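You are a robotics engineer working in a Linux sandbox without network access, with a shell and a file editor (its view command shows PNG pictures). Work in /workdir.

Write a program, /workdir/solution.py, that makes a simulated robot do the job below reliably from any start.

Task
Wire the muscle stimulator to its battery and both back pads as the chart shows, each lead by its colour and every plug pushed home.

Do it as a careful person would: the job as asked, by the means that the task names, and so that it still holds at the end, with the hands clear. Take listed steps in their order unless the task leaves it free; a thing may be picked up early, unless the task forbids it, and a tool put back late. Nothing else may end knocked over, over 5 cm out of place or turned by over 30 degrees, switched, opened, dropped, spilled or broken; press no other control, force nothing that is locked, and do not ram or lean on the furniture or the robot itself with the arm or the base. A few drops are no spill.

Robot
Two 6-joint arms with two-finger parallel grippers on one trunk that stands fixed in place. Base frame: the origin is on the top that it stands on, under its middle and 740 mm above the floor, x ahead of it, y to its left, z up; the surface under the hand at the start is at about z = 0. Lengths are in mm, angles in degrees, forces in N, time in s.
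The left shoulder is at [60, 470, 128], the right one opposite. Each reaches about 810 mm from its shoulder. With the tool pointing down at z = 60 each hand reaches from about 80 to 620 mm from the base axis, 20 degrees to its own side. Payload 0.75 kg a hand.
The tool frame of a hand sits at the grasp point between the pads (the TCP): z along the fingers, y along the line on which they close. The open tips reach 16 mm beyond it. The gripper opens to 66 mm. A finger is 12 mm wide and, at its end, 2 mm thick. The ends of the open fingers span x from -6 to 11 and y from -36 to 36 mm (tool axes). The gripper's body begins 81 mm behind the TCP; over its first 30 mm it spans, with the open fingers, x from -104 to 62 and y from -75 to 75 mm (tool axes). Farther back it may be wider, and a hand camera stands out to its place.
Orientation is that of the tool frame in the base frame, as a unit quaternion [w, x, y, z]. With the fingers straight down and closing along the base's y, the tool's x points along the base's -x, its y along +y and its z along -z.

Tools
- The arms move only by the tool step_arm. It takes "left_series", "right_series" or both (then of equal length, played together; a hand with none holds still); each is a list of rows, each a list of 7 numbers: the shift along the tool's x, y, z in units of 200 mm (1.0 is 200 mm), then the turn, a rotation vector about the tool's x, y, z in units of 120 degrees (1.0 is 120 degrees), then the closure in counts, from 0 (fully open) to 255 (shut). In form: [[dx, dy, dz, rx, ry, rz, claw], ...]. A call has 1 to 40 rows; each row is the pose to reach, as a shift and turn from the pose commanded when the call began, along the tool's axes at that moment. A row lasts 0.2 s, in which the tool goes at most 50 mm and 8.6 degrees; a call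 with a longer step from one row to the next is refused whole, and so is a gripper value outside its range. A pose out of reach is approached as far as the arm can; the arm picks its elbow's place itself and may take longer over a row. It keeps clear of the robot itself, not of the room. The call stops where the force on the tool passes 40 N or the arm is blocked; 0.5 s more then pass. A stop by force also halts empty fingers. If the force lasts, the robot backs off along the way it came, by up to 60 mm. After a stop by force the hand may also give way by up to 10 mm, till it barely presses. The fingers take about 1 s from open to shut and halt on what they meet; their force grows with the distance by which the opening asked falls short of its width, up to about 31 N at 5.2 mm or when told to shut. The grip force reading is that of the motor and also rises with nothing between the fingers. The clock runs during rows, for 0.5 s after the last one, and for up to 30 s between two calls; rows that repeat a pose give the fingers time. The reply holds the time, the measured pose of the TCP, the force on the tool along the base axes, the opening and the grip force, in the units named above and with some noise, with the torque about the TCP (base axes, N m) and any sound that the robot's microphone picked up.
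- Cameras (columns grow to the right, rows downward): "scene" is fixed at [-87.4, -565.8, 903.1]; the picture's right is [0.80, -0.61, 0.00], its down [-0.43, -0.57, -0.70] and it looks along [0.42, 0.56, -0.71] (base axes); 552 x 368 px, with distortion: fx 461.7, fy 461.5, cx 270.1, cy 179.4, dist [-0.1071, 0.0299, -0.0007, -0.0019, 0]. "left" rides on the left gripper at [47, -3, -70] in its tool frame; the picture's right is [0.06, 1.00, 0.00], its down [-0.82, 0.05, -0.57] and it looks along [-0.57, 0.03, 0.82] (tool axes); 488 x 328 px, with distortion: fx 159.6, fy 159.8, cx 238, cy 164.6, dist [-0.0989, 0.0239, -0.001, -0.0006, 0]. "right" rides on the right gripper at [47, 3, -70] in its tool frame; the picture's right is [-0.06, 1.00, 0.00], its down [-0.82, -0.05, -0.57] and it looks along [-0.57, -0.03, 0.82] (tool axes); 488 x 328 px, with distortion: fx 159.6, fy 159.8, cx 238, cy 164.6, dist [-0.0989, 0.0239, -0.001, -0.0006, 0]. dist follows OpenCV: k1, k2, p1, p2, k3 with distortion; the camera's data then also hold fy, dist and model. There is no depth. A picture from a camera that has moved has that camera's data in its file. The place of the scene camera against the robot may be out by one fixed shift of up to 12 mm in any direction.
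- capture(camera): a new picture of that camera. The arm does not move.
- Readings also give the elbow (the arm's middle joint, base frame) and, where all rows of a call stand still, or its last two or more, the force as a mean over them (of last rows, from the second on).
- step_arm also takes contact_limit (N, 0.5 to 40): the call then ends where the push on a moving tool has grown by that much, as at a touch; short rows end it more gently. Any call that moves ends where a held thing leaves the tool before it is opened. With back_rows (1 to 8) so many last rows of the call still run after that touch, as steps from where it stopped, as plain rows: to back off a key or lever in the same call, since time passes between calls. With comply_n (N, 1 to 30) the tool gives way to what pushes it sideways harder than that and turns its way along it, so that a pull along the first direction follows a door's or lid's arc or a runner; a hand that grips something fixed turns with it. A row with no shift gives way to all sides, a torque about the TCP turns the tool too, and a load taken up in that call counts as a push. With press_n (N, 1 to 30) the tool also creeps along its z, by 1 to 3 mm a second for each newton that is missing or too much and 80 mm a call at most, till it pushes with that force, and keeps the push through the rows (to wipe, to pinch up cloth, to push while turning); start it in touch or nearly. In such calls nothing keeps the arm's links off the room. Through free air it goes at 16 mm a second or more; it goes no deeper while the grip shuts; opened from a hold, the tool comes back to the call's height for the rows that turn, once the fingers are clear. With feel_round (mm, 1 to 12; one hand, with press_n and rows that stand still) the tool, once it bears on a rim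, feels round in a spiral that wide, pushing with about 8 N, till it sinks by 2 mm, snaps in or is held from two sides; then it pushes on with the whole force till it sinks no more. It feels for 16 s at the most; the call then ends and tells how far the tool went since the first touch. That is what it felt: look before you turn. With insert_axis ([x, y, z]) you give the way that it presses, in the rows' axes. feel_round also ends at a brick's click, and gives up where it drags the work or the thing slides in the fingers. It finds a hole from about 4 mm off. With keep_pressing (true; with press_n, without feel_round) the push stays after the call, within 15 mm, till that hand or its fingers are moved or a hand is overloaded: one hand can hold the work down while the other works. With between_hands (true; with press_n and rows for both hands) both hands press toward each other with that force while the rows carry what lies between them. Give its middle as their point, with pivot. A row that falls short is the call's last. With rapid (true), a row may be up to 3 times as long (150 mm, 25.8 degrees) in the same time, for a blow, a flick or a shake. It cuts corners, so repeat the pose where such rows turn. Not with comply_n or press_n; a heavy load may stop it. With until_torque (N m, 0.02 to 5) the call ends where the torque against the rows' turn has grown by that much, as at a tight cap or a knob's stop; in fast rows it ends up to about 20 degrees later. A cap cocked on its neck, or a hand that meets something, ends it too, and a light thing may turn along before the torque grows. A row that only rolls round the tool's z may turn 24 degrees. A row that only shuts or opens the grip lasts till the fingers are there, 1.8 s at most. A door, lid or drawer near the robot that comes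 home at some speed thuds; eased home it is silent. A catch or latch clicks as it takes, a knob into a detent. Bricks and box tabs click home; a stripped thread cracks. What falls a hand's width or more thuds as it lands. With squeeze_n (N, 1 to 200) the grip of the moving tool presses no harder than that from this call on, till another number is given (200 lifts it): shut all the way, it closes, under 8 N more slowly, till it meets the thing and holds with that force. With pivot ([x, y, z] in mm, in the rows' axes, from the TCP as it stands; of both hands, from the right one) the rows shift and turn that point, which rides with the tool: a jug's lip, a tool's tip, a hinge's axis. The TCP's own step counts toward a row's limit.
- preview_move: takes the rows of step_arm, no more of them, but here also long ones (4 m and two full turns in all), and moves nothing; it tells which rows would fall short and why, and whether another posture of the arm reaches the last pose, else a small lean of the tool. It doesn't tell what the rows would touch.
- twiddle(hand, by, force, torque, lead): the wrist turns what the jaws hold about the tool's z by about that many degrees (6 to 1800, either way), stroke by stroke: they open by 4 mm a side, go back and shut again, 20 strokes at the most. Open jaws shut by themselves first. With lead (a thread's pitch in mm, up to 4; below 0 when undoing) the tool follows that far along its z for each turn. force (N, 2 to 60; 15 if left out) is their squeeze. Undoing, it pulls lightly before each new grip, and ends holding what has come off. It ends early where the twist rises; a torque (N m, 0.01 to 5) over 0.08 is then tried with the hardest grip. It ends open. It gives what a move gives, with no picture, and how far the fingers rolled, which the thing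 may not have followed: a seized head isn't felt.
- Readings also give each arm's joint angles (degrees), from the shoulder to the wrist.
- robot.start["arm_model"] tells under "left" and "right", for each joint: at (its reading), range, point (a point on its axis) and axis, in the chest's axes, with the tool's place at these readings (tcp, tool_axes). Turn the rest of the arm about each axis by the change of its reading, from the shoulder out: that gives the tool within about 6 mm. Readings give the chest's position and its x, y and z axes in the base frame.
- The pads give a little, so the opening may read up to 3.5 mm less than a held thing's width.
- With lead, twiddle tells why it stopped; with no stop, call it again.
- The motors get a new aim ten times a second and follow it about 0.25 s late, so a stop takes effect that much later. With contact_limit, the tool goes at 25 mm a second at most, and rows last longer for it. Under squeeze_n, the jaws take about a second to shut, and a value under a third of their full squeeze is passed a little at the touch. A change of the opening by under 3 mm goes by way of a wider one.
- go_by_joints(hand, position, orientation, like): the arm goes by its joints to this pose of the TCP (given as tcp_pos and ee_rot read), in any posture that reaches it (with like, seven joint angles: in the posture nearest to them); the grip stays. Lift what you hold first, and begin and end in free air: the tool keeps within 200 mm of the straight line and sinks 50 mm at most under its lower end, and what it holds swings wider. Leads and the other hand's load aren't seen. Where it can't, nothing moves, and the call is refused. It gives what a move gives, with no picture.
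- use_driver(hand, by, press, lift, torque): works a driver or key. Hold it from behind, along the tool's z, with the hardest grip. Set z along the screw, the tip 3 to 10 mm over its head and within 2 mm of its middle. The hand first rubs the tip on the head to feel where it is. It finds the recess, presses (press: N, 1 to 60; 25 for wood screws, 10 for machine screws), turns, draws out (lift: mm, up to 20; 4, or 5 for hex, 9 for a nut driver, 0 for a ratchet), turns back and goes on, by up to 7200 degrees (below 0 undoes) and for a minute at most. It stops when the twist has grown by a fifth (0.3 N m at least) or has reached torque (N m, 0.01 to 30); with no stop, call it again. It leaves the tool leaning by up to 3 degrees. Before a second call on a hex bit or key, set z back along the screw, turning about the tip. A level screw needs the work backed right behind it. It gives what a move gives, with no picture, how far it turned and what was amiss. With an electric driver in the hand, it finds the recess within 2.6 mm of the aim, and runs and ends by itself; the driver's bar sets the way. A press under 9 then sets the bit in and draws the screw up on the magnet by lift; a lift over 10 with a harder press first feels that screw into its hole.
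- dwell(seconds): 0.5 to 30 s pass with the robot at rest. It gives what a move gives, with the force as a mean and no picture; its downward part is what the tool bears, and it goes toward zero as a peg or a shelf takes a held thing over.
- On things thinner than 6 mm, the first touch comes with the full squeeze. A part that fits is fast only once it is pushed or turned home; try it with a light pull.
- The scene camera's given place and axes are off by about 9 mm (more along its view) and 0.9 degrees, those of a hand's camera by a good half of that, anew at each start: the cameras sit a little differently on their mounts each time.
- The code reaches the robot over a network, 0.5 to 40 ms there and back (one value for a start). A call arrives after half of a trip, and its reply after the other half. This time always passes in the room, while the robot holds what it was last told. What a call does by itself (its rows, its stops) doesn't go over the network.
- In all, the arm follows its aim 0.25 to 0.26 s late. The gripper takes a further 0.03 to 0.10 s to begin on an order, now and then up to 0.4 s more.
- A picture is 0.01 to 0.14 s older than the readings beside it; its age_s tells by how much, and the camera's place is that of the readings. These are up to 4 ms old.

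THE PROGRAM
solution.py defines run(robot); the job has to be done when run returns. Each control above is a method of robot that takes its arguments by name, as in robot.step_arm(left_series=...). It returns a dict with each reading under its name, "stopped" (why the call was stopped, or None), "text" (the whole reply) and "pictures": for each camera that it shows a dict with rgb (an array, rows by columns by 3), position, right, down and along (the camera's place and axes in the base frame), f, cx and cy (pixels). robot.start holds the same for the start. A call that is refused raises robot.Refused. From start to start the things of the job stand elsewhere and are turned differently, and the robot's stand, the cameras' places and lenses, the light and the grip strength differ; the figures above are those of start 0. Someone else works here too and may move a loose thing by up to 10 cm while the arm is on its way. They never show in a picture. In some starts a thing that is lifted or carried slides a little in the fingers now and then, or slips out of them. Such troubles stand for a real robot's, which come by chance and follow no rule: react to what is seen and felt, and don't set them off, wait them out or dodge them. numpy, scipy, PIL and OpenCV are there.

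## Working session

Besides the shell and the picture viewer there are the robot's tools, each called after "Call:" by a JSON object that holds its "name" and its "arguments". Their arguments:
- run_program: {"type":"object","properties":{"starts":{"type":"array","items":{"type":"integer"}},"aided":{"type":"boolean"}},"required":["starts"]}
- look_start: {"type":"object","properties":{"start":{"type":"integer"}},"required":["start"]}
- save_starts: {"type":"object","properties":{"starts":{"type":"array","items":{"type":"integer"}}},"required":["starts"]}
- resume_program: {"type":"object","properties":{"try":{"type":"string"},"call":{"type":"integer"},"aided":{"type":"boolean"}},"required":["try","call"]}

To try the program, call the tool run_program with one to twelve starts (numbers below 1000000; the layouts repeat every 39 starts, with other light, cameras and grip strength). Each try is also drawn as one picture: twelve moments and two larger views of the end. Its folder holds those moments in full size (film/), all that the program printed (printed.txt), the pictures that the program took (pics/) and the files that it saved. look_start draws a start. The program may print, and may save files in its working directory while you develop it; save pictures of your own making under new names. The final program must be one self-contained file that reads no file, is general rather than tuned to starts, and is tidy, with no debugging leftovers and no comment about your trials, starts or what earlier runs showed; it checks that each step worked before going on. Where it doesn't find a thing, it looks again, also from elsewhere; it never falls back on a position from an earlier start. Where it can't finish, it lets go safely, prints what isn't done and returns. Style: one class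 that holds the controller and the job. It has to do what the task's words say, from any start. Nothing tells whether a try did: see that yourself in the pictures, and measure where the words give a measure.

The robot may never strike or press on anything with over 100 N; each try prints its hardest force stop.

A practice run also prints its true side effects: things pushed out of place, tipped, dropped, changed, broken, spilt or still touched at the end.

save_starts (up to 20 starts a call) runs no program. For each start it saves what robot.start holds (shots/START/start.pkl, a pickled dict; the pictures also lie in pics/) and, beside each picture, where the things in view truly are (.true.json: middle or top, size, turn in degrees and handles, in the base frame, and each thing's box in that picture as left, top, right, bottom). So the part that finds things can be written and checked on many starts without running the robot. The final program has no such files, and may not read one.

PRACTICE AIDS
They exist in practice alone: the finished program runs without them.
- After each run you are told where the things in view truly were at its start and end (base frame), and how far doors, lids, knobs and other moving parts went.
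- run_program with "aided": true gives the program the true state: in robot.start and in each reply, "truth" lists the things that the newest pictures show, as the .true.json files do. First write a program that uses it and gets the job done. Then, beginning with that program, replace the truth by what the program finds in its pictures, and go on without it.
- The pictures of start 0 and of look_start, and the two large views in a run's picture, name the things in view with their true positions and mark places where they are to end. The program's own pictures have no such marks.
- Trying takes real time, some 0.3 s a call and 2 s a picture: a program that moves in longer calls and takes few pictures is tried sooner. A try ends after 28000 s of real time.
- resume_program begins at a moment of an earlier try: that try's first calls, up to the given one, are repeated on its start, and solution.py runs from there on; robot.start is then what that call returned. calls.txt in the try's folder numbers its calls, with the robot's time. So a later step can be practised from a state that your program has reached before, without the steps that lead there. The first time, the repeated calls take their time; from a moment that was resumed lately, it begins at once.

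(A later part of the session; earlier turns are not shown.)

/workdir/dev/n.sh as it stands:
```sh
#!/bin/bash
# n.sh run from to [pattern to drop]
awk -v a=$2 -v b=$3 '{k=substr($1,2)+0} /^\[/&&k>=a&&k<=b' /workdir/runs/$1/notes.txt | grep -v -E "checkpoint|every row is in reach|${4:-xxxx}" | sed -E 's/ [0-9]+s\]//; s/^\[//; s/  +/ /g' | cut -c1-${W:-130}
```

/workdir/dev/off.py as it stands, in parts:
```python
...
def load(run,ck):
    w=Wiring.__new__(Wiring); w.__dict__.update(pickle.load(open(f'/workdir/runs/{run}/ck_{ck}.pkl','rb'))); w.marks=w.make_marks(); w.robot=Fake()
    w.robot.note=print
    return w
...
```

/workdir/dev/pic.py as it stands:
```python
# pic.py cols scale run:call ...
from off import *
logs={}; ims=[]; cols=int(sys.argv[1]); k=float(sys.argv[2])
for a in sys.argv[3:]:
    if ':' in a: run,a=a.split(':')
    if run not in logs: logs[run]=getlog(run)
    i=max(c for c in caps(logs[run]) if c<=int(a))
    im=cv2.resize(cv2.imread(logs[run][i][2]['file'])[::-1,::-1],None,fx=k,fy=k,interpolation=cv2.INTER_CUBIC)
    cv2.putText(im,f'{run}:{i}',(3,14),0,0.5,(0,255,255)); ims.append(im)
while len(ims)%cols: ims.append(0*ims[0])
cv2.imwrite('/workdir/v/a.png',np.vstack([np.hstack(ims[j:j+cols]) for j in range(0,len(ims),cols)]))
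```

Call:
{"name": "run_program", "arguments": {"starts": [9,22,23,24,25,26,27,28,29,30,31,32], "aided": true}}

```text
start 9: the program ran to its end; ended at 633 s after 573 calls; force stops 0; side effects: none; picture: runs/017_start9/film.png
truly, at the start (base frame, mm): green lead middle [186.0, 38.0, 3.0]; green plug middle [154.0, 300.0, 8.0], turned 7.0 degrees; green plug middle [215.0, -224.0, 8.0], turned -174.0 degrees; red lead middle [354.0, -57.0, 3.0]; red plug middle [352.0, 206.0, 8.0], turned -176.0 degrees; red plug middle [350.0, -318.0, 8.0], turned -5.0 degrees; black lead middle [291.0, 116.0, 3.0]; black plug middle [283.0, 378.0, 8.0], turned 3.0 degrees; black plug middle [298.0, -145.0, 8.0], turned -179.0 degrees; blue lead middle [355.0, 28.0, 4.0]; blue plug middle [342.0, 287.0, 8.0], turned -3.0 degrees; blue plug middle [313.0, -221.0, 8.0], turned 157.0 degrees; yellow lead middle [383.0, 84.0, 3.0]; yellow plug middle [387.0, 348.0, 8.0], turned 179.0 degrees; yellow plug middle [382.0, -180.0, 8.0], turned 0.0 degrees; battery box middle [439.0, 172.0, 40.0], turned -87.0 degrees
truly, at the end (base frame, mm): green lead middle [293.0, -120.0, 16.0]; green plug middle [417.0, -59.0, 40.0], turned -88.0 degrees; red lead middle [356.0, 94.0, 19.0]; red plug middle [422.0, 281.0, 40.0], turned 89.0 degrees; red plug middle [416.0, 37.0, 40.0], turned -91.0 degrees; black lead middle [281.0, 83.0, 20.0]; black plug middle [376.0, 169.0, 40.0], turned -89.0 degrees; black plug middle [413.0, 85.0, 40.0], turned -89.0 degrees; blue lead middle [330.0, -75.0, 16.0]; blue plug middle [419.0, -107.0, 40.0], turned 90.0 degrees; blue plug middle [409.0, -199.0, 40.0], turned 88.0 degrees; yellow lead middle [324.0, 148.0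, 14.0]; yellow plug middle [423.0, 341.0, 40.0], turned 88.0 degrees; yellow plug middle [417.0, -11.0, 40.0], turned 92.0 degrees; ridged roller middle [295.0, -424.0, 24.0], turned -90.0 degrees; smooth roller middle [295.0, -480.0, 24.0], turned -90.0 degrees
All ten plugs are home.

start 22: the program ran to its end; ended at 1270 s after 1079 calls; force stops 8, the hardest at 59 N; side effects: none; picture: runs/017_start22/film.png
truly, at the start (base frame, mm): green lead middle [163.0, 107.0, 3.0]; green plug middle [187.0, 370.0, 8.0], turned -5.0 degrees; green plug middle [137.0, -155.0, 8.0], turned 174.0 degrees; red lead middle [235.0, -36.0, 3.0]; red plug middle [227.0, 228.0, 8.0], turned 131.0 degrees; red plug middle [242.0, -299.0, 8.0], turned 165.0 degrees; black lead middle [295.0, 100.0, 3.0]; black plug middle [285.0, 361.0, 8.0], turned 3.0 degrees; black plug middle [301.0, -162.0, 8.0], turned -179.0 degrees; blue lead middle [349.0, 34.0, 3.0]; blue plug middle [332.0, 279.0, 8.0], turned -22.0 degrees; blue plug middle [385.0, -217.0, 8.0], turned -180.0 degrees; yellow lead middle [362.0, 140.0, 3.0]; yellow plug middle [344.0, 399.0, 8.0], turned 3.0 degrees; yellow plug middle [360.0, -118.0, 8.0], turned -174.0 degrees; muscle stimulator middle [485.0, 44.0, 43.0], turned -90.0 degrees
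truly, at the end (base frame, mm): green lead middle [293.0, -98.0, 16.0]; green plug middle [423.0, -4.0, 40.0], turned 85.0 degrees; green plug middle [420.0, -217.0, 40.0], turned -86.0 degrees; red lead middle [289.0, 255.0, 18.0]; red plug middle [316.0, 421.0, 10.0], turned -136.0 degrees; red plug middle [423.0, 93.0, 40.0], turned 90.0 degrees; black lead middle [266.0, 221.0, 19.0]; black plug middle [298.0, 352.0, 8.0], turned 55.0 degrees; black plug middle [421.0, 140.0, 40.0], turned 90.0 degrees; blue lead middle [324.0, -41.0, 17.0]; blue plug middle [423.0, -51.0, 40.0], turned -90.0 degrees; blue plug middle [414.0, -157.0, 40.0], turned 101.0 degrees; yellow lead middle [338.0, 191.0, 19.0]; yellow plug middle [423.0, 390.0, 40.0], turned 91.0 degrees; yellow plug middle [424.0, 44.0, 40.0], turned 90.0 degrees; smooth roller middle [295.0, -430.0, 24.0], turned -90.0 degrees
Setback: the yellow plug is not in the fingers.
Setback: the yellow plug is not in the fingers.
Setback: the red plug is not in the fingers.
Setback: another lead was caught in the fingers.
Setback: the left hand was stopped on its way.
Setback: the red plug is not in the fingers.
Setback: the left hand was stopped near its goal.
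Setback: a plug was pulled out.
Setback: the left hand was stopped on its way.
Setback: the left hand was stopped on its way.
Setback: another lead was caught in the fingers.
Setback: the left hand was stopped on its way.
Giving up: too many.
Not done: no plug is home in B.

start 23: the program ran to its end; ended at 836 s after 720 calls; force stops 0; side effects: none; picture: runs/017_start23/film.png
truly, at the start (base frame, mm): green lead middle [213.0, 152.0, 3.0]; green plug middle [262.0, 412.0, 8.0], turned -10.0 degrees; green plug middle [161.0, -106.0, 8.0], turned 168.0 degrees; red lead middle [219.0, -93.0, 3.0]; red plug middle [224.0, 171.0, 8.0], turned 148.0 degrees; red plug middle [213.0, -357.0, 8.0], turned 161.0 degrees; black lead middle [281.0, 49.0, 3.0]; black plug middle [280.0, 311.0, 8.0], turned 1.0 degrees; black plug middle [279.0, -213.0, 8.0], turned 179.0 degrees; blue lead middle [365.0, -8.0, 3.0]; blue plug middle [352.0, 255.0, 8.0], turned -178.0 degrees; blue plug middle [380.0, -272.0, 8.0], turned 4.0 degrees; yellow lead middle [385.0, 108.0, 3.0]; yellow plug middle [381.0, 372.0, 8.0], turned 180.0 degrees; yellow plug middle [394.0, -156.0, 8.0], turned 0.0 degrees; battery box middle [468.0, 172.0, 40.0], turned -86.0 degrees
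truly, at the end (base frame, mm): green lead middle [283.0, -149.0, 16.0]; green plug middle [405.0, -59.0, 40.0], turned -89.0 degrees; green plug middle [423.0, -260.0, 40.0], turned -89.0 degrees; red lead middle [286.0, 154.0, 16.0]; red plug middle [423.0, 280.0, 40.0], turned -87.0 degrees; red plug middle [406.0, 37.0, 40.0], turned -91.0 degrees; black lead middle [285.0, 127.0, 17.0]; black plug middle [407.0, 169.0, 40.0], turned -87.0 degrees; black plug middle [405.0, 85.0, 40.0], turned -90.0 degrees; blue lead middle [341.0, -93.0, 16.0]; blue plug middle [404.0, -107.0, 40.0], turned 89.0 degrees; blue plug middle [423.0, -200.0, 40.0], turned 90.0 degrees; yellow lead middle [318.0, 152.0, 13.0]; yellow plug middle [423.0, 340.0, 40.0], turned 86.0 degrees; yellow plug middle [406.0, -11.0, 40.0], turned 90.0 degrees; ridged roller middle [295.0, -424.0, 24.0], turned -90.0 degrees
All ten plugs are home.

start 24: the program ran to its end; ended at 576 s after 540 calls; force stops 0; side effects: none; picture: runs/017_start24/film.png
truly, at the start (base frame, mm): green lead middle [220.0, 102.0, 3.0]; green plug middle [193.0, 364.0, 8.0], turned 8.0 degrees; green plug middle [304.0, -142.0, 8.0], turned -140.0 degrees; red lead middle [208.0, -10.0, 3.0]; red plug middle [188.0, 253.0, 8.0], turned -177.0 degrees; red plug middle [229.0, -273.0, 8.0], turned 6.0 degrees; black lead middle [318.0, 157.0, 3.0]; black plug middle [354.0, 410.0, 8.0], turned 176.0 degrees; black plug middle [184.0, -29.0, 8.0], turned -70.0 degrees; blue lead middle [352.0, -68.0, 4.0]; blue plug middle [359.0, 196.0, 8.0], turned 3.0 degrees; blue plug middle [333.0, -332.0, 8.0], turned -6.0 degrees; yellow lead middle [352.0, 36.0, 3.0]; yellow plug middle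 [386.0, 298.0, 8.0], turned 170.0 degrees; yellow plug middle [301.0, -222.0, 8.0], turned -13.0 degrees; battery box middle [481.0, 179.0, 40.0], turned -91.0 degrees
truly, at the end (base frame, mm): green lead middle [292.0, -141.0, 16.0]; green plug middle [419.0, -59.0, 40.0], turned -85.0 degrees; green plug middle [424.0, -260.0, 40.0], turned -90.0 degrees; red lead middle [290.0, 162.0, 16.0]; red plug middle [423.0, 281.0, 40.0], turned -85.0 degrees; red plug middle [413.0, 37.0, 40.0], turned -88.0 degrees; black lead middle [354.0, 183.0, 15.0]; black plug middle [420.0, 181.0, 39.0], turned -91.0 degrees; black plug middle [407.0, 84.0, 40.0], turned 107.0 degrees; blue lead middle [304.0, -124.0, 19.0]; blue plug middle [421.0, -107.0, 40.0], turned -87.0 degrees; blue plug middle [424.0, -200.0, 40.0], turned -90.0 degrees; yellow lead middle [331.0, 144.0, 15.0]; yellow plug middle [423.0, 341.0, 40.0], turned -90.0 degrees; yellow plug middle [416.0, -11.0, 40.0], turned -96.0 degrees; ridged roller middle [295.0, -424.0, 24.0], turned -90.0 degrees
All ten plugs are home.

start 25: the program ran to its end; ended at 585 s after 543 calls; force stops 0; side effects: none; picture: runs/017_start25/film.png
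truly, at the start (base frame, mm): green lead middle [198.0, 242.0, 3.0]; green plug middle [218.0, 505.0, 8.0], turned -4.0 degrees; green plug middle [176.0, -21.0, 8.0], turned 175.0 degrees; red lead middle [236.0, 31.0, 3.0]; red plug middle [185.0, 291.0, 8.0], turned 11.0 degrees; red plug middle [285.0, -228.0, 8.0], turned -167.0 degrees; black lead middle [262.0, 235.0, 3.0]; black plug middle [284.0, 496.0, 8.0], turned -4.0 degrees; black plug middle [240.0, -25.0, 8.0], turned 174.0 degrees; blue lead middle [282.0, 107.0, 3.0]; blue plug middle [308.0, 366.0, 8.0], turned 162.0 degrees; blue plug middle [313.0, -153.0, 8.0], turned 17.0 degrees; yellow lead middle [318.0, 203.0, 3.0]; yellow plug middle [321.0, 467.0, 8.0], turned 179.0 degrees; yellow plug middle [316.0, -61.0, 8.0], turned 0.0 degrees; ball roller middle [245.0, -437.0, 24.0], turned -90.0 degrees
truly, at the end (base frame, mm): green lead middle [268.0, -2.0, 23.0]; green plug middle [365.0, 42.0, 40.0], turned 80.0 degrees; green plug middle [374.0, -164.0, 40.0], turned -91.0 degrees; red lead middle [256.0, 226.0, 22.0]; red plug middle [374.0, 380.0, 40.0], turned 90.0 degrees; red plug middle [370.0, 138.0, 40.0], turned 88.0 degrees; black lead middle [248.0, 191.0, 21.0]; black plug middle [370.0, 277.0, 40.0], turned -90.0 degrees; black plug middle [369.0, 185.0, 40.0], turned -90.0 degrees; blue lead middle [268.0, 0.0, 23.0]; blue plug middle [364.0, -6.0, 40.0], turned 52.0 degrees; blue plug middle [373.0, -105.0, 40.0], turned 91.0 degrees; yellow lead middle [265.0, 266.0, 15.0]; yellow plug middle [373.0, 440.0, 40.0], turned -88.0 degrees; yellow plug middle [369.0, 90.0, 40.0], turned -97.0 degrees; ball roller middle [245.0, -437.0, 24.0], turned -90.0 degrees
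All ten plugs are home.

start 26: the program ran to its end; ended at 628 s after 570 calls; force stops 0; side effects: none; picture: runs/017_start26/film.png
truly, at the start (base frame, mm): green lead middle [166.0, 15.0, 3.0]; green plug middle [144.0, 278.0, 8.0], turned 5.0 degrees; green plug middle [185.0, -248.0, 8.0], turned -177.0 degrees; red lead middle [283.0, -127.0, 3.0]; red plug middle [258.0, 136.0, 8.0], turned 134.0 degrees; red plug middle [309.0, -390.0, 8.0], turned 170.0 degrees; black lead middle [351.0, 93.0, 3.0]; black plug middle [387.0, 351.0, 8.0], turned -8.0 degrees; black plug middle [307.0, -162.0, 8.0], turned 176.0 degrees; blue lead middle [337.0, -57.0, 3.0]; blue plug middle [308.0, 204.0, 8.0], turned -168.0 degrees; blue plug middle [319.0, -317.0, 8.0], turned -8.0 degrees; yellow lead middle [316.0, 32.0, 3.0]; yellow plug middle [340.0, 284.0, 8.0], turned 176.0 degrees; yellow plug middle [323.0, -223.0, 8.0], turned -11.0 degrees; battery box middle [478.0, 128.0, 40.0], turned -86.0 degrees
truly, at the end (base frame, mm): green lead middle [289.0, -177.0, 26.0]; green plug middle [424.0, -104.0, 40.0], turned 90.0 degrees; red lead middle [297.0, 120.0, 16.0]; red plug middle [423.0, 243.0, 40.0], turned 88.0 degrees; red plug middle [423.0, -8.0, 40.0], turned 80.0 degrees; black lead middle [332.0, 84.0, 28.0]; black plug middle [415.0, 123.0, 40.0], turned -88.0 degrees; black plug middle [421.0, 40.0, 40.0], turned -90.0 degrees; blue lead middle [332.0, -125.0, 25.0]; blue plug middle [424.0, -152.0, 40.0], turned 90.0 degrees; yellow lead middle [331.0, 106.0, 22.0]; yellow plug middle [422.0, 303.0, 40.0], turned 91.0 degrees; yellow plug middle [424.0, -56.0, 40.0], turned -90.0 degrees; ridged roller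 middle [295.0, -474.0, 24.0], turned -90.0 degrees; smooth roller middle [295.0, -530.0, 24.0], turned -90.0 degrees; short roller rest middle [295.0, -530.0, 16.0], turned -90.0 degrees
All ten plugs are home.

start 27: the program ran to its end; ended at 945 s after 841 calls; force stops 0; side effects: none; picture: runs/017_start27/film.png
truly, at the start (base frame, mm): green lead middle [197.0, 27.0, 3.0]; green plug middle [215.0, 290.0, 8.0], turned -3.0 degrees; green plug middle [177.0, -236.0, 8.0], turned 175.0 degrees; red lead middle [252.0, -45.0, 3.0]; red plug middle [252.0, 219.0, 8.0], turned 129.0 degrees; red plug middle [251.0, -309.0, 8.0], turned 163.0 degrees; black lead middle [306.0, 36.0, 3.0]; black plug middle [301.0, 297.0, 8.0], turned 2.0 degrees; black plug middle [309.0, -226.0, 8.0], turned 180.0 degrees; blue lead middle [375.0, -89.0, 3.0]; blue plug middle [396.0, 174.0, 8.0], turned 175.0 degrees; blue plug middle [356.0, -352.0, 8.0], turned -3.0 degrees; yellow lead middle [356.0, -6.0, 3.0]; yellow plug middle [363.0, 258.0, 8.0], turned 178.0 degrees; yellow plug middle [351.0, -270.0, 8.0], turned 0.0 degrees; muscle stimulator middle [454.0, -51.0, 43.0], turned -90.0 degrees
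truly, at the end (base frame, mm): green lead middle [291.0, -165.0, 20.0]; green plug middle [391.0, -99.0, 40.0], turned 90.0 degrees; green plug middle [423.0, -307.0, 40.0], turned -90.0 degrees; red lead middle [307.0, 107.0, 21.0]; red plug middle [424.0, 245.0, 40.0], turned 92.0 degrees; red plug middle [392.0, -3.0, 40.0], turned -89.0 degrees; black lead middle [303.0, 55.0, 15.0]; black plug middle [420.0, 129.0, 40.0], turned 91.0 degrees; black plug middle [390.0, 45.0, 40.0], turned -82.0 degrees; blue lead middle [384.0, -185.0, 28.0]; blue plug middle [390.0, -147.0, 40.0], turned 90.0 degrees; blue plug middle [421.0, -248.0, 41.0], turned -85.0 degrees; yellow lead middle [341.0, 109.0, 14.0]; yellow plug middle [424.0, 305.0, 40.0], turned 89.0 degrees; yellow plug middle [391.0, -51.0, 40.0], turned 90.0 degrees; ridged roller middle [295.0, -474.0, 24.0], turned -90.0 degrees
Setback: another lead was caught in the fingers.
Setback: another lead was caught in the fingers.
Setback: another lead was caught in the fingers.
Setback: another lead was caught in the fingers.
Setback: another lead was caught in the fingers.
Setback: another lead was caught in the fingers.
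Setback: another lead was caught in the fingers.
Setback: another lead was caught in the fingers.
Setback: the black plug is not in the fingers.
Setback: another lead was caught in the fingers.
Setback: another lead was caught in the fingers.
Setback: the blue plug is not where it was seen.
Setback: the yellow plug is not where it was seen.
All ten plugs are home.

start 28: the program ran to its end; ended at 528 s after 492 calls; force stops 0; side effects: none; picture: runs/017_start28/film.png
truly, at the start (base frame, mm): green lead middle [235.0, 144.0, 3.0]; green plug middle [250.0, 404.0, 8.0], turned -5.0 degrees; red lead middle [224.0, -57.0, 3.0]; red plug middle [321.0, 171.0, 8.0], turned -37.0 degrees; red plug middle [206.0, -313.0, 8.0], turned 177.0 degrees; black lead middle [359.0, 181.0, 3.0]; black plug middle [405.0, 438.0, 8.0], turned 170.0 degrees; black plug middle [291.0, -68.0, 8.0], turned -31.0 degrees; blue lead middle [320.0, -90.0, 3.0]; blue plug middle [343.0, 172.0, 8.0], turned 171.0 degrees; blue plug middle [305.0, -354.0, 8.0], turned -2.0 degrees; yellow lead middle [386.0, 89.0, 3.0]; yellow plug middle [400.0, 352.0, 8.0], turned 176.0 degrees; yellow plug middle [373.0, -175.0, 8.0], turned -2.0 degrees; battery box middle [470.0, 170.0, 40.0], turned -90.0 degrees; right back pad middle [483.0, -227.0, 48.0], turned -89.0 degrees
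truly, at the end (base frame, mm): green lead middle [290.0, -137.0, 18.0]; green plug middle [416.0, -58.0, 40.0], turned -86.0 degrees; red lead middle [291.0, 166.0, 14.0]; red plug middle [423.0, 280.0, 40.0], turned 85.0 degrees; red plug middle [413.0, 38.0, 40.0], turned -90.0 degrees; black lead middle [338.0, 174.0, 17.0]; black plug middle [406.0, 170.0, 40.0], turned -91.0 degrees; black plug middle [411.0, 86.0, 40.0], turned 93.0 degrees; blue lead middle [291.0, -132.0, 16.0]; blue plug middle [419.0, -106.0, 40.0], turned -88.0 degrees; blue plug middle [421.0, -198.0, 40.0], turned -90.0 degrees; yellow lead middle [321.0, 162.0, 15.0]; yellow plug middle [422.0, 340.0, 40.0], turned 89.0 degrees; yellow plug middle [416.0, -10.0, 40.0], turned 94.0 degrees; ridged roller middle [295.0, -424.0, 24.0], turned -90.0 degrees; smooth roller middle [295.0, -480.0, 24.0], turned -90.0 degrees
All ten plugs are home.

start 29: the program ran to its end; ended at 507 s after 496 calls; force stops 0; side effects: none; picture: runs/017_start29/film.png
truly, at the start (base frame, mm): green lead middle [183.0, 120.0, 3.0]; green plug middle [193.0, 381.0, 8.0], turned 0.0 degrees; green plug middle [172.0, -139.0, 8.0], turned 169.0 degrees; red lead middle [208.0, -2.0, 4.0]; red plug middle [170.0, 259.0, 9.0], turned -2.0 degrees; red plug middle [238.0, -264.0, 8.0], turned -166.0 degrees; black lead middle [263.0, 87.0, 3.0]; black plug middle [269.0, 347.0, 8.0], turned -179.0 degrees; black plug middle [194.0, -154.0, 8.0], turned -40.0 degrees; blue lead middle [304.0, 15.0, 3.0]; blue plug middle [329.0, 278.0, 8.0], turned 174.0 degrees; blue plug middle [280.0, -249.0, 8.0], turned -6.0 degrees; yellow lead middle [372.0, 132.0, 3.0]; yellow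 plug middle [363.0, 395.0, 8.0], turned -179.0 degrees; yellow plug middle [383.0, -132.0, 8.0], turned 3.0 degrees; right back pad middle [468.0, -177.0, 48.0], turned -97.0 degrees
truly, at the end (base frame, mm): green lead middle [319.0, -45.0, 20.0]; green plug middle [421.0, 1.0, 40.0], turned -86.0 degrees; green plug middle [422.0, -210.0, 40.0], turned -93.0 degrees; red lead middle [311.0, 176.0, 21.0]; red plug middle [422.0, 97.0, 40.0], turned 89.0 degrees; black lead middle [296.0, 161.0, 17.0]; black plug middle [419.0, 229.0, 40.0], turned 92.0 degrees; black plug middle [421.0, 145.0, 40.0], turned 87.0 degrees; blue lead middle [321.0, -35.0, 19.0]; blue plug middle [419.0, -47.0, 40.0], turned -90.0 degrees; blue plug middle [423.0, -151.0, 40.0], turned -90.0 degrees; yellow lead middle [325.0, 199.0, 15.0]; yellow plug middle [409.0, 395.0, 40.0], turned -85.0 degrees; yellow plug middle [421.0, 49.0, 40.0], turned 95.0 degrees; smooth roller middle [295.0, -430.0, 24.0], turned -90.0 degrees; ridged roller middle [295.0, -374.0, 24.0], turned -90.0 degrees
All ten plugs are home.

start 30: the program ran to its end; ended at 520 s after 500 calls; force stops 0; side effects: none; picture: runs/017_start30/film.png
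truly, at the start (base frame, mm): green lead middle [208.0, 225.0, 3.0]; green plug middle [265.0, 482.0, 8.0], turned -12.0 degrees; green plug middle [142.0, -29.0, 8.0], turned 161.0 degrees; red lead middle [162.0, 91.0, 3.0]; red plug middle [204.0, 351.0, 8.0], turned -9.0 degrees; red plug middle [117.0, -170.0, 8.0], turned 170.0 degrees; black lead middle [252.0, 138.0, 3.0]; black plug middle [268.0, 397.0, 8.0], turned 170.0 degrees; black plug middle [253.0, -122.0, 8.0], turned -3.0 degrees; blue lead middle [241.0, 40.0, 3.0]; blue plug middle [292.0, 294.0, 8.0], turned 169.0 degrees; blue plug middle [222.0, -220.0, 8.0], turned -6.0 degrees; yellow lead middle [311.0, 68.0, 3.0]; yellow plug middle [305.0, 332.0, 8.0], turned -179.0 degrees; yellow plug middle [319.0, -196.0, 8.0], turned 3.0 degrees; cork pad middle [405.0, -480.0, 14.0], turned -90.0 degrees
truly, at the end (base frame, mm): green lead middle [268.0, -56.0, 19.0]; green plug middle [373.0, -4.0, 40.0], turned -87.0 degrees; green plug middle [366.0, -216.0, 40.0], turned -87.0 degrees; red lead middle [249.0, 176.0, 15.0]; red plug middle [363.0, 327.0, 40.0], turned -84.0 degrees; red plug middle [373.0, 92.0, 40.0], turned -91.0 degrees; black lead middle [281.0, 151.0, 16.0]; black plug middle [371.0, 228.0, 40.0], turned 90.0 degrees; black plug middle [371.0, 140.0, 40.0], turned 85.0 degrees; blue lead middle [241.0, -67.0, 17.0]; blue plug middle [373.0, -52.0, 40.0], turned -89.0 degrees; blue plug middle [360.0, -157.0, 40.0], turned -84.0 degrees; yellow lead middle [308.0, 190.0, 15.0]; yellow plug middle [359.0, 387.0, 40.0], turned -86.0 degrees; yellow plug middle [373.0, 44.0, 40.0], turned 89.0 degrees; smooth roller middle [245.0, -430.0, 24.0], turned -90.0 degrees
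All ten plugs are home.

start 31: the program ran to its end; ended at 733 s after 703 calls; force stops 0; side effects: none; picture: runs/017_start31/film.png
truly, at the start (base frame, mm): green lead middle [213.0, -4.0, 3.0]; green plug middle [207.0, 260.0, 8.0], turned 2.0 degrees; green plug middle [217.0, -268.0, 8.0], turned -180.0 degrees; red lead middle [271.0, -50.0, 3.0]; red plug middle [268.0, 214.0, 8.0], turned 129.0 degrees; red plug middle [274.0, -313.0, 8.0], turned 165.0 degrees; black lead middle [327.0, 88.0, 4.0]; black plug middle [338.0, 348.0, 8.0], turned -2.0 degrees; black plug middle [303.0, -170.0, 8.0], turned 170.0 degrees; blue lead middle [330.0, -83.0, 3.0]; blue plug middle [334.0, 178.0, 8.0], turned -171.0 degrees; blue plug middle [326.0, -346.0, 8.0], turned 1.0 degrees; yellow lead middle [387.0, -34.0, 3.0]; yellow plug middle [387.0, 230.0, 8.0], turned 179.0 degrees; yellow plug middle [390.0, -298.0, 8.0], turned 1.0 degrees; muscle stimulator middle [461.0, -3.0, 43.0], turned -89.0 degrees
truly, at the end (base frame, mm): green lead middle [288.0, -154.0, 16.0]; green plug middle [417.0, -60.0, 40.0], turned -85.0 degrees; green plug middle [420.0, -267.0, 40.0], turned -88.0 degrees; red lead middle [291.0, 177.0, 22.0]; red plug middle [407.0, 292.0, 40.0], turned 85.0 degrees; red plug middle [409.0, 36.0, 40.0], turned -83.0 degrees; black lead middle [346.0, 47.0, 29.0]; black plug middle [420.0, 179.0, 41.0], turned 93.0 degrees; black plug middle [404.0, 83.0, 39.0], turned 93.0 degrees; blue lead middle [370.0, -144.0, 14.0]; blue plug middle [421.0, -107.0, 40.0], turned -85.0 degrees; blue plug middle [415.0, -208.0, 40.0], turned -85.0 degrees; yellow lead middle [343.0, 149.0, 19.0]; yellow plug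 middle [412.0, 351.0, 40.0], turned 86.0 degrees; yellow plug middle [414.0, -12.0, 40.0], turned 96.0 degrees; ridged roller middle [295.0, -424.0, 24.0], turned -90.0 degrees
Setback: the blue plug is not in the fingers.
Setback: another lead was caught in the fingers.
Setback: another lead was caught in the fingers.
Setback: another lead was caught in the fingers.
Setback: the black plug is not in the fingers.
All ten plugs are home.

start 32: the program ran to its end; ended at 531 s after 507 calls; force stops 0; side effects: none; picture: runs/017_start32/film.png
truly, at the start (base frame, mm): green lead middle [187.0, 102.0, 3.0]; green plug middle [170.0, 365.0, 8.0], turned 6.0 degrees; green plug middle [213.0, -160.0, 8.0], turned -170.0 degrees; red lead middle [242.0, -58.0, 3.0]; red plug middle [260.0, 196.0, 8.0], turned -22.0 degrees; red plug middle [282.0, -318.0, 8.0], turned -170.0 degrees; black lead middle [283.0, 72.0, 3.0]; black plug middle [271.0, 334.0, 8.0], turned 3.0 degrees; black plug middle [292.0, -189.0, 8.0], turned -179.0 degrees; blue lead middle [358.0, -36.0, 3.0]; blue plug middle [334.0, 226.0, 8.0], turned -175.0 degrees; blue plug middle [398.0, -297.0, 8.0], turned 8.0 degrees; yellow lead middle [378.0, 68.0, 3.0]; yellow plug middle [363.0, 332.0, 8.0], turned -174.0 degrees; yellow plug middle [411.0, -193.0, 8.0], turned 18.0 degrees; battery box middle [483.0, 173.0, 40.0], turned -94.0 degrees
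truly, at the end (base frame, mm): green lead middle [293.0, -141.0, 16.0]; green plug middle [424.0, -54.0, 40.0], turned -89.0 degrees; red lead middle [289.0, 145.0, 14.0]; red plug middle [405.0, 284.0, 40.0], turned 93.0 degrees; red plug middle [423.0, 42.0, 40.0], turned -90.0 degrees; black lead middle [313.0, 116.0, 18.0]; black plug middle [419.0, 178.0, 40.0], turned 85.0 degrees; black plug middle [420.0, 90.0, 40.0], turned -90.0 degrees; blue lead middle [362.0, -141.0, 18.0]; blue plug middle [423.0, -102.0, 40.0], turned -89.0 degrees; blue plug middle [423.0, -199.0, 40.0], turned -89.0 degrees; yellow lead middle [348.0, 141.0, 15.0]; yellow plug middle [402.0, 344.0, 40.0], turned -88.0 degrees; yellow plug middle [422.0, -6.0, 40.0], turned 91.0 degrees; ridged roller middle [295.0, -424.0, 24.0], turned -90.0 degrees; smooth roller middle [295.0, -480.0, 24.0], turned -90.0 degrees
All ten plugs are home.
```

```bash
cd /workdir/dev; W=150 ./n.sh 017_start22 0 1100 "  f |settle|grip|follow True|refresh .* True|saw|push |GAP|heard: snap|chart|NEXT"
```

```text
20 scan yellow blue black red green
37 take blue(337,276 h68) top 0 crowd 0.0 left False 0 0 0
48 closed 14.3 20.8 [336.52 275.99 23. ] [2.1, -1.1, 5.1]
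52 lay left [322. 253.45]
60 take blue(318,256 h41) barrel 0 crowd 0.0 left True 0 15 0
68 closed 14.3 21.1 [316.6 256.07 21.72] [-0.1, -1.9, 1.9]
70 snags 0.33 False
96 PUSHED 4 True True top 3.43
103 take yellow(366,-119 h-95) top 0 crowd 0.0 right False 0 0 0
113 closed 0.0 16.0 [ 368.8 -117.59 31.11] [1.3, -1.4, 12.5]
118 SETBACK the yellow plug is not in the fingers
120 take yellow(366,-119 h-93) barrel 0 crowd 0.95 right True 0 15 0
131 closed 0.0 16.3 [ 365.79 -110.86 32.15] [1.3, 1.8, 16.1]
136 SETBACK the yellow plug is not in the fingers
138 take yellow(364,-144 h-94) pin -25 crowd 0.0 right False 0 0 0
144 closed 2.2 20.8 [ 364.24 -145.54 22.44] [-1.8, -3.0, 2.5]
148 lay right [ 352. -145.9]
156 take yellow(351,-148 h-41) barrel 0 crowd 0.0 right True 0 15 0
165 closed 14.3 20.7 [ 348.47 -145.03 22.48] [-0.7, -0.7, 3.9]
200 PUSHED 2 True True top 3.86
207 take black(312,-160 h-89) top 0 crowd 0.0 right False 0 0 0
218 closed 14.3 21.0 [ 312.07 -159.38 23.05] [0.6, 0.0, 4.3]
222 lay right [277. 31.29]
231 take black(271,32 h47) barrel 0 crowd 0.0 left True 0 15 0
239 closed 14.3 21.0 [269.38 29.93 22.22] [-1.3, -0.4, 3.2]
241 snags 1.73 False
243 snags 0.53 False
253 follow False [0. 0. 0.]
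266 PUSHED POWER True True top 4.42
276 take red(256,-297 h-87) top 0 crowd 0.0 right False 0 0 0
284 closed 14.3 21.2 [ 252.62 -296.28 23.34] [0.7, 2.2, 3.1]
288 lay right [247. 50.68]
297 take red(249,56 h36) barrel 0 crowd 0.35 left True 0 15 0
308 closed 0.0 16.4 [246.11 57.55 19.61] [-0.7, -1.2, 9.8]
313 SETBACK the red plug is not in the fingers
315 take red(241,44 h15) cable 31 crowd 0.0 left False 0 0 0
324 closed 1.4 21.2 [241.14 44.82 17.56] [-0.4, 1.6, 2.8]
328 lay left [220. 1.67]
339 take red(217,-1 h18) barrel 0 crowd 0.2 left True 0 15 0
350 closed 14.3 21.4 [214.86 -0.43 21.43] [-0.1, -0.4, 2.8]
384 PUSHED 1 True True top 8.29
395 take green(193,368 h85) top 0 crowd 0.0 left False 0 0 8
403 closed 14.3 20.7 [194.32 368.26 23.05] [4.1, -1.8, 3.1]
407 lay left [202. 367.88]
422 take green(202,369 h33) barrel 0 crowd 0.0 left True 0 15 0
431 closed 14.3 21.9 [197.8 367.7 22.81] [0.5, -1.3, 2.1]
460 PUSHED 3 True True top 2.84
464 scan yellow blue black red green
477 take blue(387,-99 h-69) top 0 crowd 0.0 right False 0 0 8
485 closed 14.3 20.9 [382.45 -98.5 24.48] [-0.1, 1.7, 5.8]
489 lay right [ 334. -102.94]
497 take blue(337,-107 h276) barrel 0 crowd 0.0 right True 0 15 0
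507 closed 14.3 21.2 [ 334.46 -102.9 19.3 ] [-2.9, -3.6, 1.8]
532 PUSHED C True True top 3.46
544 take yellow(355,199 h69) top 0 crowd 0.0 left False 0 0 0
552 closed 14.3 20.6 [355.28 197.45 23.33] [0.2, 0.1, 3.9]
556 lay left [349. 200.39]
564 take yellow(357,217 h78) barrel 0 crowd 0.05 left True 0 15 0
572 closed 14.0 21.1 [357.22 213.87 22.58] [-0.4, 0.4, 3.8]
601 PUSHED A True True top 10.64
612 take black(287,304 h75) top 0 crowd 0.0 left False 0 0 0
620 closed 14.3 20.9 [285.54 302.7 21.89] [-2.3, -0.2, 3.5]
624 lay left [286. 305.29]
634 take black(285,308 h64) barrel 0 crowd 0.0 left True 0 15 0
643 closed 14.3 20.8 [282.13 303.9 22.06] [1.2, -2.8, 4.1]
666 PUSHED OUT True True top 4.11
675 take red(239,215 h95) top 0 crowd 0.0 left False 0 0 0
683 closed 14.3 21.1 [238.91 215.46 22.1 ] [0.9, 1.9, 3.7]
687 lay left [289. 214.22]
695 take red(290,223 h18) barrel 0 crowd 0.0 left True 0 15 0
703 closed 16.2 21.2 [286.74 222.38 21.51] [1.3, -1.2, 2.8]
705 snags 2.36 False
707 snags 2.13 False
713 SETBACK another lead was caught in the fingers
715 take red(290,228 h17) barrel 0 crowd 0.1 left True 0 15 0
723 closed 14.3 20.9 [281.05 225.06 21.55] [-2.3, 0.1, 1.8]
725 snags 0.96 False
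727 refresh left pad False [0. 0. 0.] 0
729 refresh left pad False [0. 0. 0.] 1
731 refresh left pad False [0. 0. 0.] 0
734 step_arm SAYS ['stopped in row 13 (left hand): the force on the tool passed its limit at 40 N (the readings are from after the stop); the comman
734 SETBACK the left hand was stopped on its way
738 lay left [310. 328.]
744 scan red
761 take red(391,359 h8) pin -25 crowd 0.2 left False 0 7 0
771 closed 0.0 15.6 [392.93 356.13 30.52] [-5.4, 6.3, 21.4]
776 SETBACK the red plug is not in the fingers
778 take red(339,346 h23) cable 36 crowd 0.38 left False 0 0 0
784 step_arm SAYS ['stopped in row 3 (left hand): the force on the tool passed its limit at 59 N (the readings are from after the stop); the command
784 SETBACK the left hand was stopped near its goal
792 take red(308,327 h35) cable 71 crowd 0.38 left False 0 0 0
798 step_arm SAYS ['stopped in row 3 (left hand): the force on the tool passed its limit at 44 N (the readings are from after the stop); the command
799 step_arm SAYS ['stopped in row 4 (left hand): the force on the tool passed its limit at 40 N (the readings are from after the stop); the command
800 closed 2.0 20.9 [310.79 327.9 27.31] [-1.1, 1.3, -0.1]
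803 snags 2.83 False
805 snags 2.39 False
807 lay left [295. 338.73]
816 take green(153,-17 h-38) top 0 crowd 0.0 right False 0 0 0
824 closed 14.3 20.8 [151.21 -18.84 22.76] [0.0, 0.7, 2.8]
828 lay right [199. -61.39]
836 take green(196,-62 h-37) barrel 0 crowd 0.0 right True 0 15 0
845 closed 14.3 21.6 [192.92 -59.62 22.87] [-1.5, -0.5, 3.1]
849 refresh right pad False [0. 0. 0.] 0
874 PUSHED D True True top 5.88
881 take red(355,368 h30) barrel 0 crowd 1.64 left True 0 15 0
887 step_arm SAYS ['heard: pop']
891 closed 14.3 21.0 [348.36 364.59 23.27] [1.6, -0.2, 3.4]
893 snags 1.06 False
897 refresh left pad False [0. 0. 0.] 0
899 SETBACK a plug was pulled out
901 lay left [322. 341.79]
907 == REVIEW
909 refresh left pad False [0. 0. 0.] 1
913 refresh battery False [0. 0. 0.] 0
915 refresh battery False [0. 0. 0.] 0
917 refresh battery False [0. 0. 0.] 0
930 refresh right pad False [0. 0. 0.] 1
939 take red(323,343 h2) barrel 0 crowd 0.0 left True 0 15 0
947 closed 14.3 21.0 [321.18 340.23 22.82] [-2.0, 0.0, 1.4]
949 snags 2.23 False
951 snags 1.46 False
953 refresh left pad False [0. 0. 0.] 0
956 step_arm SAYS ['stopped in row 10 (left hand): the force on the tool passed its limit at 40 N (the readings are from after the stop); the comman
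956 SETBACK the left hand was stopped on its way
960 lay left [310. 312.18]
970 take red(308,315 h-4) barrel 0 crowd 0.0 left True 0 15 0
979 closed 14.3 21.5 [302.91 314.86 21.55] [-1.5, 0.1, 2.4]
981 snags 2.39 False
983 snags 1.03 False
985 refresh left pad False [0. 0. 0.] 0
988 step_arm SAYS ['stopped in row 10 (left hand): the force on the tool passed its limit at 52 N (the readings are from after the stop); the comman
988 SETBACK the left hand was stopped on its way
992 lay left [322. 340.1]
1000 take red(336,338 h-46) barrel 0 crowd 0.0 left True 0 15 0
1008 closed 14.3 20.8 [334.45 338.57 22.17] [-1.3, -1.7, 2.4]
1010 snags 6.38 False
1012 snags 4.32 False
1018 SETBACK another lead was caught in the fingers
1020 take red(336,342 h-56) barrel 0 crowd 0.0 left True 0 15 0
1030 closed 13.7 21.2 [330.55 346.93 21.45] [-1.2, 0.8, 3.6]
1032 snags 4.39 False
1034 snags 2.36 False
1036 refresh left pad False [0. 0. 0.] 0
1039 step_arm SAYS ['stopped in row 12 (left hand): the force on the tool passed its limit at 47 N (the readings are from after the stop); the comman
1039 SETBACK the left hand was stopped on its way
1043 lay left [322. 418.94]
1053 take red(324,423 h-7) barrel 0 crowd 0.0 left True 0 15 0
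1061 closed 14.3 20.9 [320.98 423.67 22.87] [1.1, 2.0, 2.8]
1065 refresh left pad False [0. 0. 0.] 0
1068 step_arm SAYS ['stopped in row 10 (left hand): the force on the tool passed its limit at 47 N (the readings are from after the stop); the comman
1068 SETBACK the left hand was stopped on its way
1068 Traceback (most recent call last):
1072 lay left [319. 420.92]
```

```bash
cd /workdir/dev; python3 pic.py 4 0.8 017_start22:103 110 120 297 305 695 715 727 729 731 761 778 881 909 913 953; W=150 ./n.sh 017_start22 103 114
```

```text
103 saw yellow(366,-119 h-95 s0.86 c1.0)
103 take yellow(366,-119 h-95) top 0 crowd 0.0 right False 0 0 0
106 settle 1 [-0.33 0.69 -2.62]
107 saw yellow(365,-118 h-95 s0.82 c0.9)
110 settle 1 [-0.43 0.49 0.25]
113 closed 0.0 16.0 [ 368.8 -117.59 31.11] [1.3, -1.4, 12.5]
```

View /workdir/v/a.png

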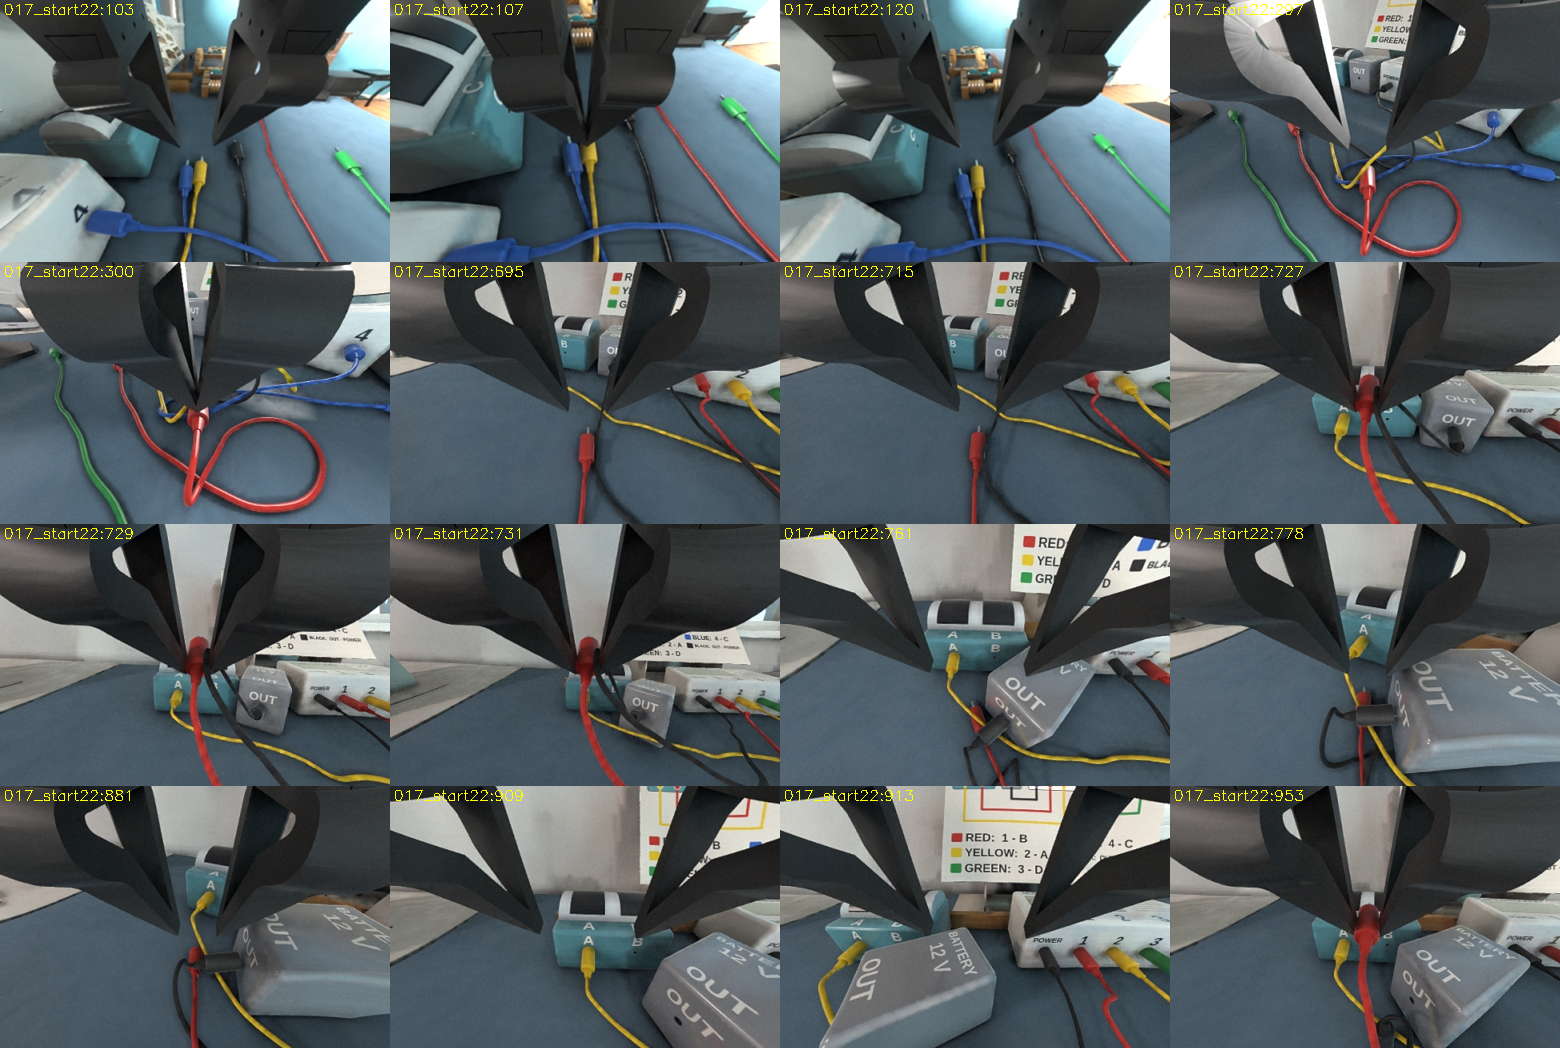

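```bash
cd /workdir/dev; cat off.py; cat t65.py; cat mont.py; cat > t70.py <<'EOF'
from off import *
log=pickle.load(open('/workdir/runs/017_start22/log.pkl','rb'))
for i in (732,734,955,956,988,1039,1068):
    r=log[i][2]
    if 'left_tcp_pos' in r: print(i,log[i][0],r['left_tcp_pos'],r['left_joint angles'],r['left_elbow'],r['left_ft_force'],r['left_torque'],r['stopped'] and r['stopped'][:200])
EOF
python3 t70.py
```

```text
import sys,pickle,importlib; sys.path.insert(0,'/workdir/dev')
from sol import *
from mont import mont
np.set_printoptions(precision=2,suppress=True,linewidth=200)
class Fake: pass
def load(run,ck):
    w=Wiring.__new__(Wiring); w.__dict__.update(pickle.load(open(f'/workdir/runs/{run}/ck_{ck}.pkl','rb'))); w.marks=w.make_marks(); w.robot=Fake()
    w.robot.note=print
    return w
def getlog(run):
    import glob
    log=pickle.load(open(f'/workdir/runs/{run}/log.pkl','rb')); c=caps(log)
    fs=sorted([f for f in glob.glob(f'/workdir/runs/{run}/pics/*.png') if 'scene' not in f and '/000_' not in f],key=lambda f:int(f.split('/')[-1].split('_')[0]))
    if log[0][2]['time_s']>1: fs=fs[-len(c):]
    for i,f in zip(c,fs): log[i][2]['file']=f
    return log
def getview(w,log,i):
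    n,k,r=log[i]; a=w.left if k['camera']=='left' else w.right
    w.reading=[x for _,_,x in log[:i] if 'left_tcp_pos' in x][-1]
    w.robot.capture=lambda camera:r if 'pictures' in r else {'pictures':{camera:{'rgb':cv2.imread(r['file'])[...,::-1]}}}
    v=Wiring.look(w,a); v.truth=r.get('truth'); v.i=i; return v
def caps(log): return [i for i,(n,k,r) in enumerate(log) if n=='capture' and k['camera']!='scene']
def u8(x): return np.clip(x,0,255).astype(np.uint8)
def overlay(w,v,pose,img,k=6,half=(40,52),col=(0,0,255),pin=28):
    c=np.int32(w.pixels(v,pose[:3,3])); lo=np.maximum(c-half,0); hi=lo+2*np.array(half)
    im=cv2.resize(u8(img)[lo[1]:hi[1],lo[0]:hi[0]],None,fx=k,fy=k,interpolation=cv2.INTER_CUBIC)
    im=np.dstack([im]*3) if im.ndim==2 else im[...,::-1].copy()
    to=lambda p:np.int32((w.pixels(v,w.apply(pose,p))-lo+.5)*k)
    for part in PLUG_PARTS: cv2.polylines(im,[cv2.convexHull(to(part))],True,col)
    cv2.circle(im,to([pin,0,0]).tolist(),3,col)
    return im[::-1,::-1]
from off import *
D=pickle.load(open('lifts.pkl','rb')); ims=[]; paint=dict(red=(0,0,255),green=(0,255,0),blue=(255,80,0),yellow=(0,255,255),black=(255,255,255))
for run,i,col,b,vs in D:
    M=[np.any([s for c,s in v['S'].items() if c!=col],0) for v in vs]
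    if len(vs)==2 and M[0].mean()>0.005:
        row=[]
        for v in vs:
            a=u8(v['rgb']*1.3)[...,::-1]; m=0*a
            for c,s in v['S'].items():
                if c!=col: m[s]=paint[c]
            row+=[a,m]
        im=cv2.resize(np.hstack(row),None,fx=1.8,fy=1.8,interpolation=cv2.INTER_CUBIC); cv2.putText(im,f'{run[2]}.{run[9:]}:{i} {col}',(2,12),0,.45,(0,255,255)); ims.append(im)
mont(ims,5)
import cv2,numpy as np,sys,glob
def mont(ims,cols=3,out='/workdir/v/a.png',scale=1,labels=None):
    h=max(i.shape[0] for i in ims); w=max(i.shape[1] for i in ims)
    o=[]
    for k,i in enumerate(ims):
        if i.ndim==2: i=np.dstack([i]*3)
        c=np.zeros((h,w,3),np.uint8); c[:i.shape[0],:i.shape[1]]=i
        if scale!=1: c=cv2.resize(c,None,fx=scale,fy=scale,interpolation=cv2.INTER_CUBIC)
        if labels: 
            cv2.putText(c,str(labels[k]),(3,14),0,0.5,(0,0,0),3);cv2.putText(c,str(labels[k]),(3,14),0,0.5,(0,255,255),1)
        o.append(c)
    while len(o)%cols: o.append(o[0]*0)
    cv2.imwrite(out,np.vstack([np.hstack(o[j:j+cols]) for j in range(0,len(o),cols)]))
if __name__=='__main__':
    fs=sys.argv[3:]
    mont([cv2.imread(f) if 'scene' in f or 'film' in f else cv2.imread(f)[::-1,::-1] for f in fs],int(sys.argv[1]),scale=float(sys.argv[2]),labels=[f.split('/')[-1][:-4] for f in fs])
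732 step_arm [238.0, 275.5, 168.0] [79.1, -25.8, 0.0, 138.1, -48.4, 67.6, 97.8] [44.8, 546.1, 424.1] [1.9, 7.7, -5.3] [-0.02, 0.16, -0.09] None
734 step_arm [359.6, 331.4, 80.4] [30.3, -6.5, 0.0, 129.2, -13.4, 43.1, 38.1] [82.0, 457.0, 433.0] [0.2, 1.6, 1.4] [-0.1, -0.01, -0.04] stopped in row 13 (left hand): the force on the tool passed its limit at 40 N (the readings are from after the stop); the commanded pose is now the measured one
956 step_arm [365.2, 333.9, 83.2] [30.5, -7.2, 0.0, 130.0, -16.6, 41.1, 40.9] [79.1, 458.9, 433.0] [-0.7, 1.4, -1.4] [-0.05, -0.06, 0.02] stopped in row 10 (left hand): the force on the tool passed its limit at 40 N (the readings are from after the stop); the commanded pose is now the measured one
988 step_arm [369.1, 338.0, 79.5] [28.1, -4.2, 0.0, 126.3, -11.8, 46.0, 36.0] [92.9, 452.2, 432.0] [-2.7, 1.2, -2.3] [0.07, -0.07, 0.07] stopped in row 10 (left hand): the force on the tool passed its limit at 52 N (the readings are from after the stop); the commanded pose is now the measured one
1039 step_arm [357.3, 332.6, 76.1] [24.7, 2.0, 0.0, 118.0, 0.2, 60.7, 23.8] [123.1, 441.0, 426.0] [-1.1, 0.3, 2.1] [-0.1, -0.11, 0.03] stopped in row 12 (left hand): the force on the tool passed its limit at 47 N (the readings are from after the stop); the commanded pose is now the measured one
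1068 step_arm [360.4, 335.3, 74.4] [31.3, -7.7, 0.0, 133.1, -19.6, 37.5, 44.9] [76.0, 459.8, 433.1] [-2.7, 2.1, -4.2] [-0.06, -0.09, 0.02] stopped in row 10 (left hand): the force on the tool passed its limit at 47 N (the readings are from after the stop); the commanded pose is now the measured one
```

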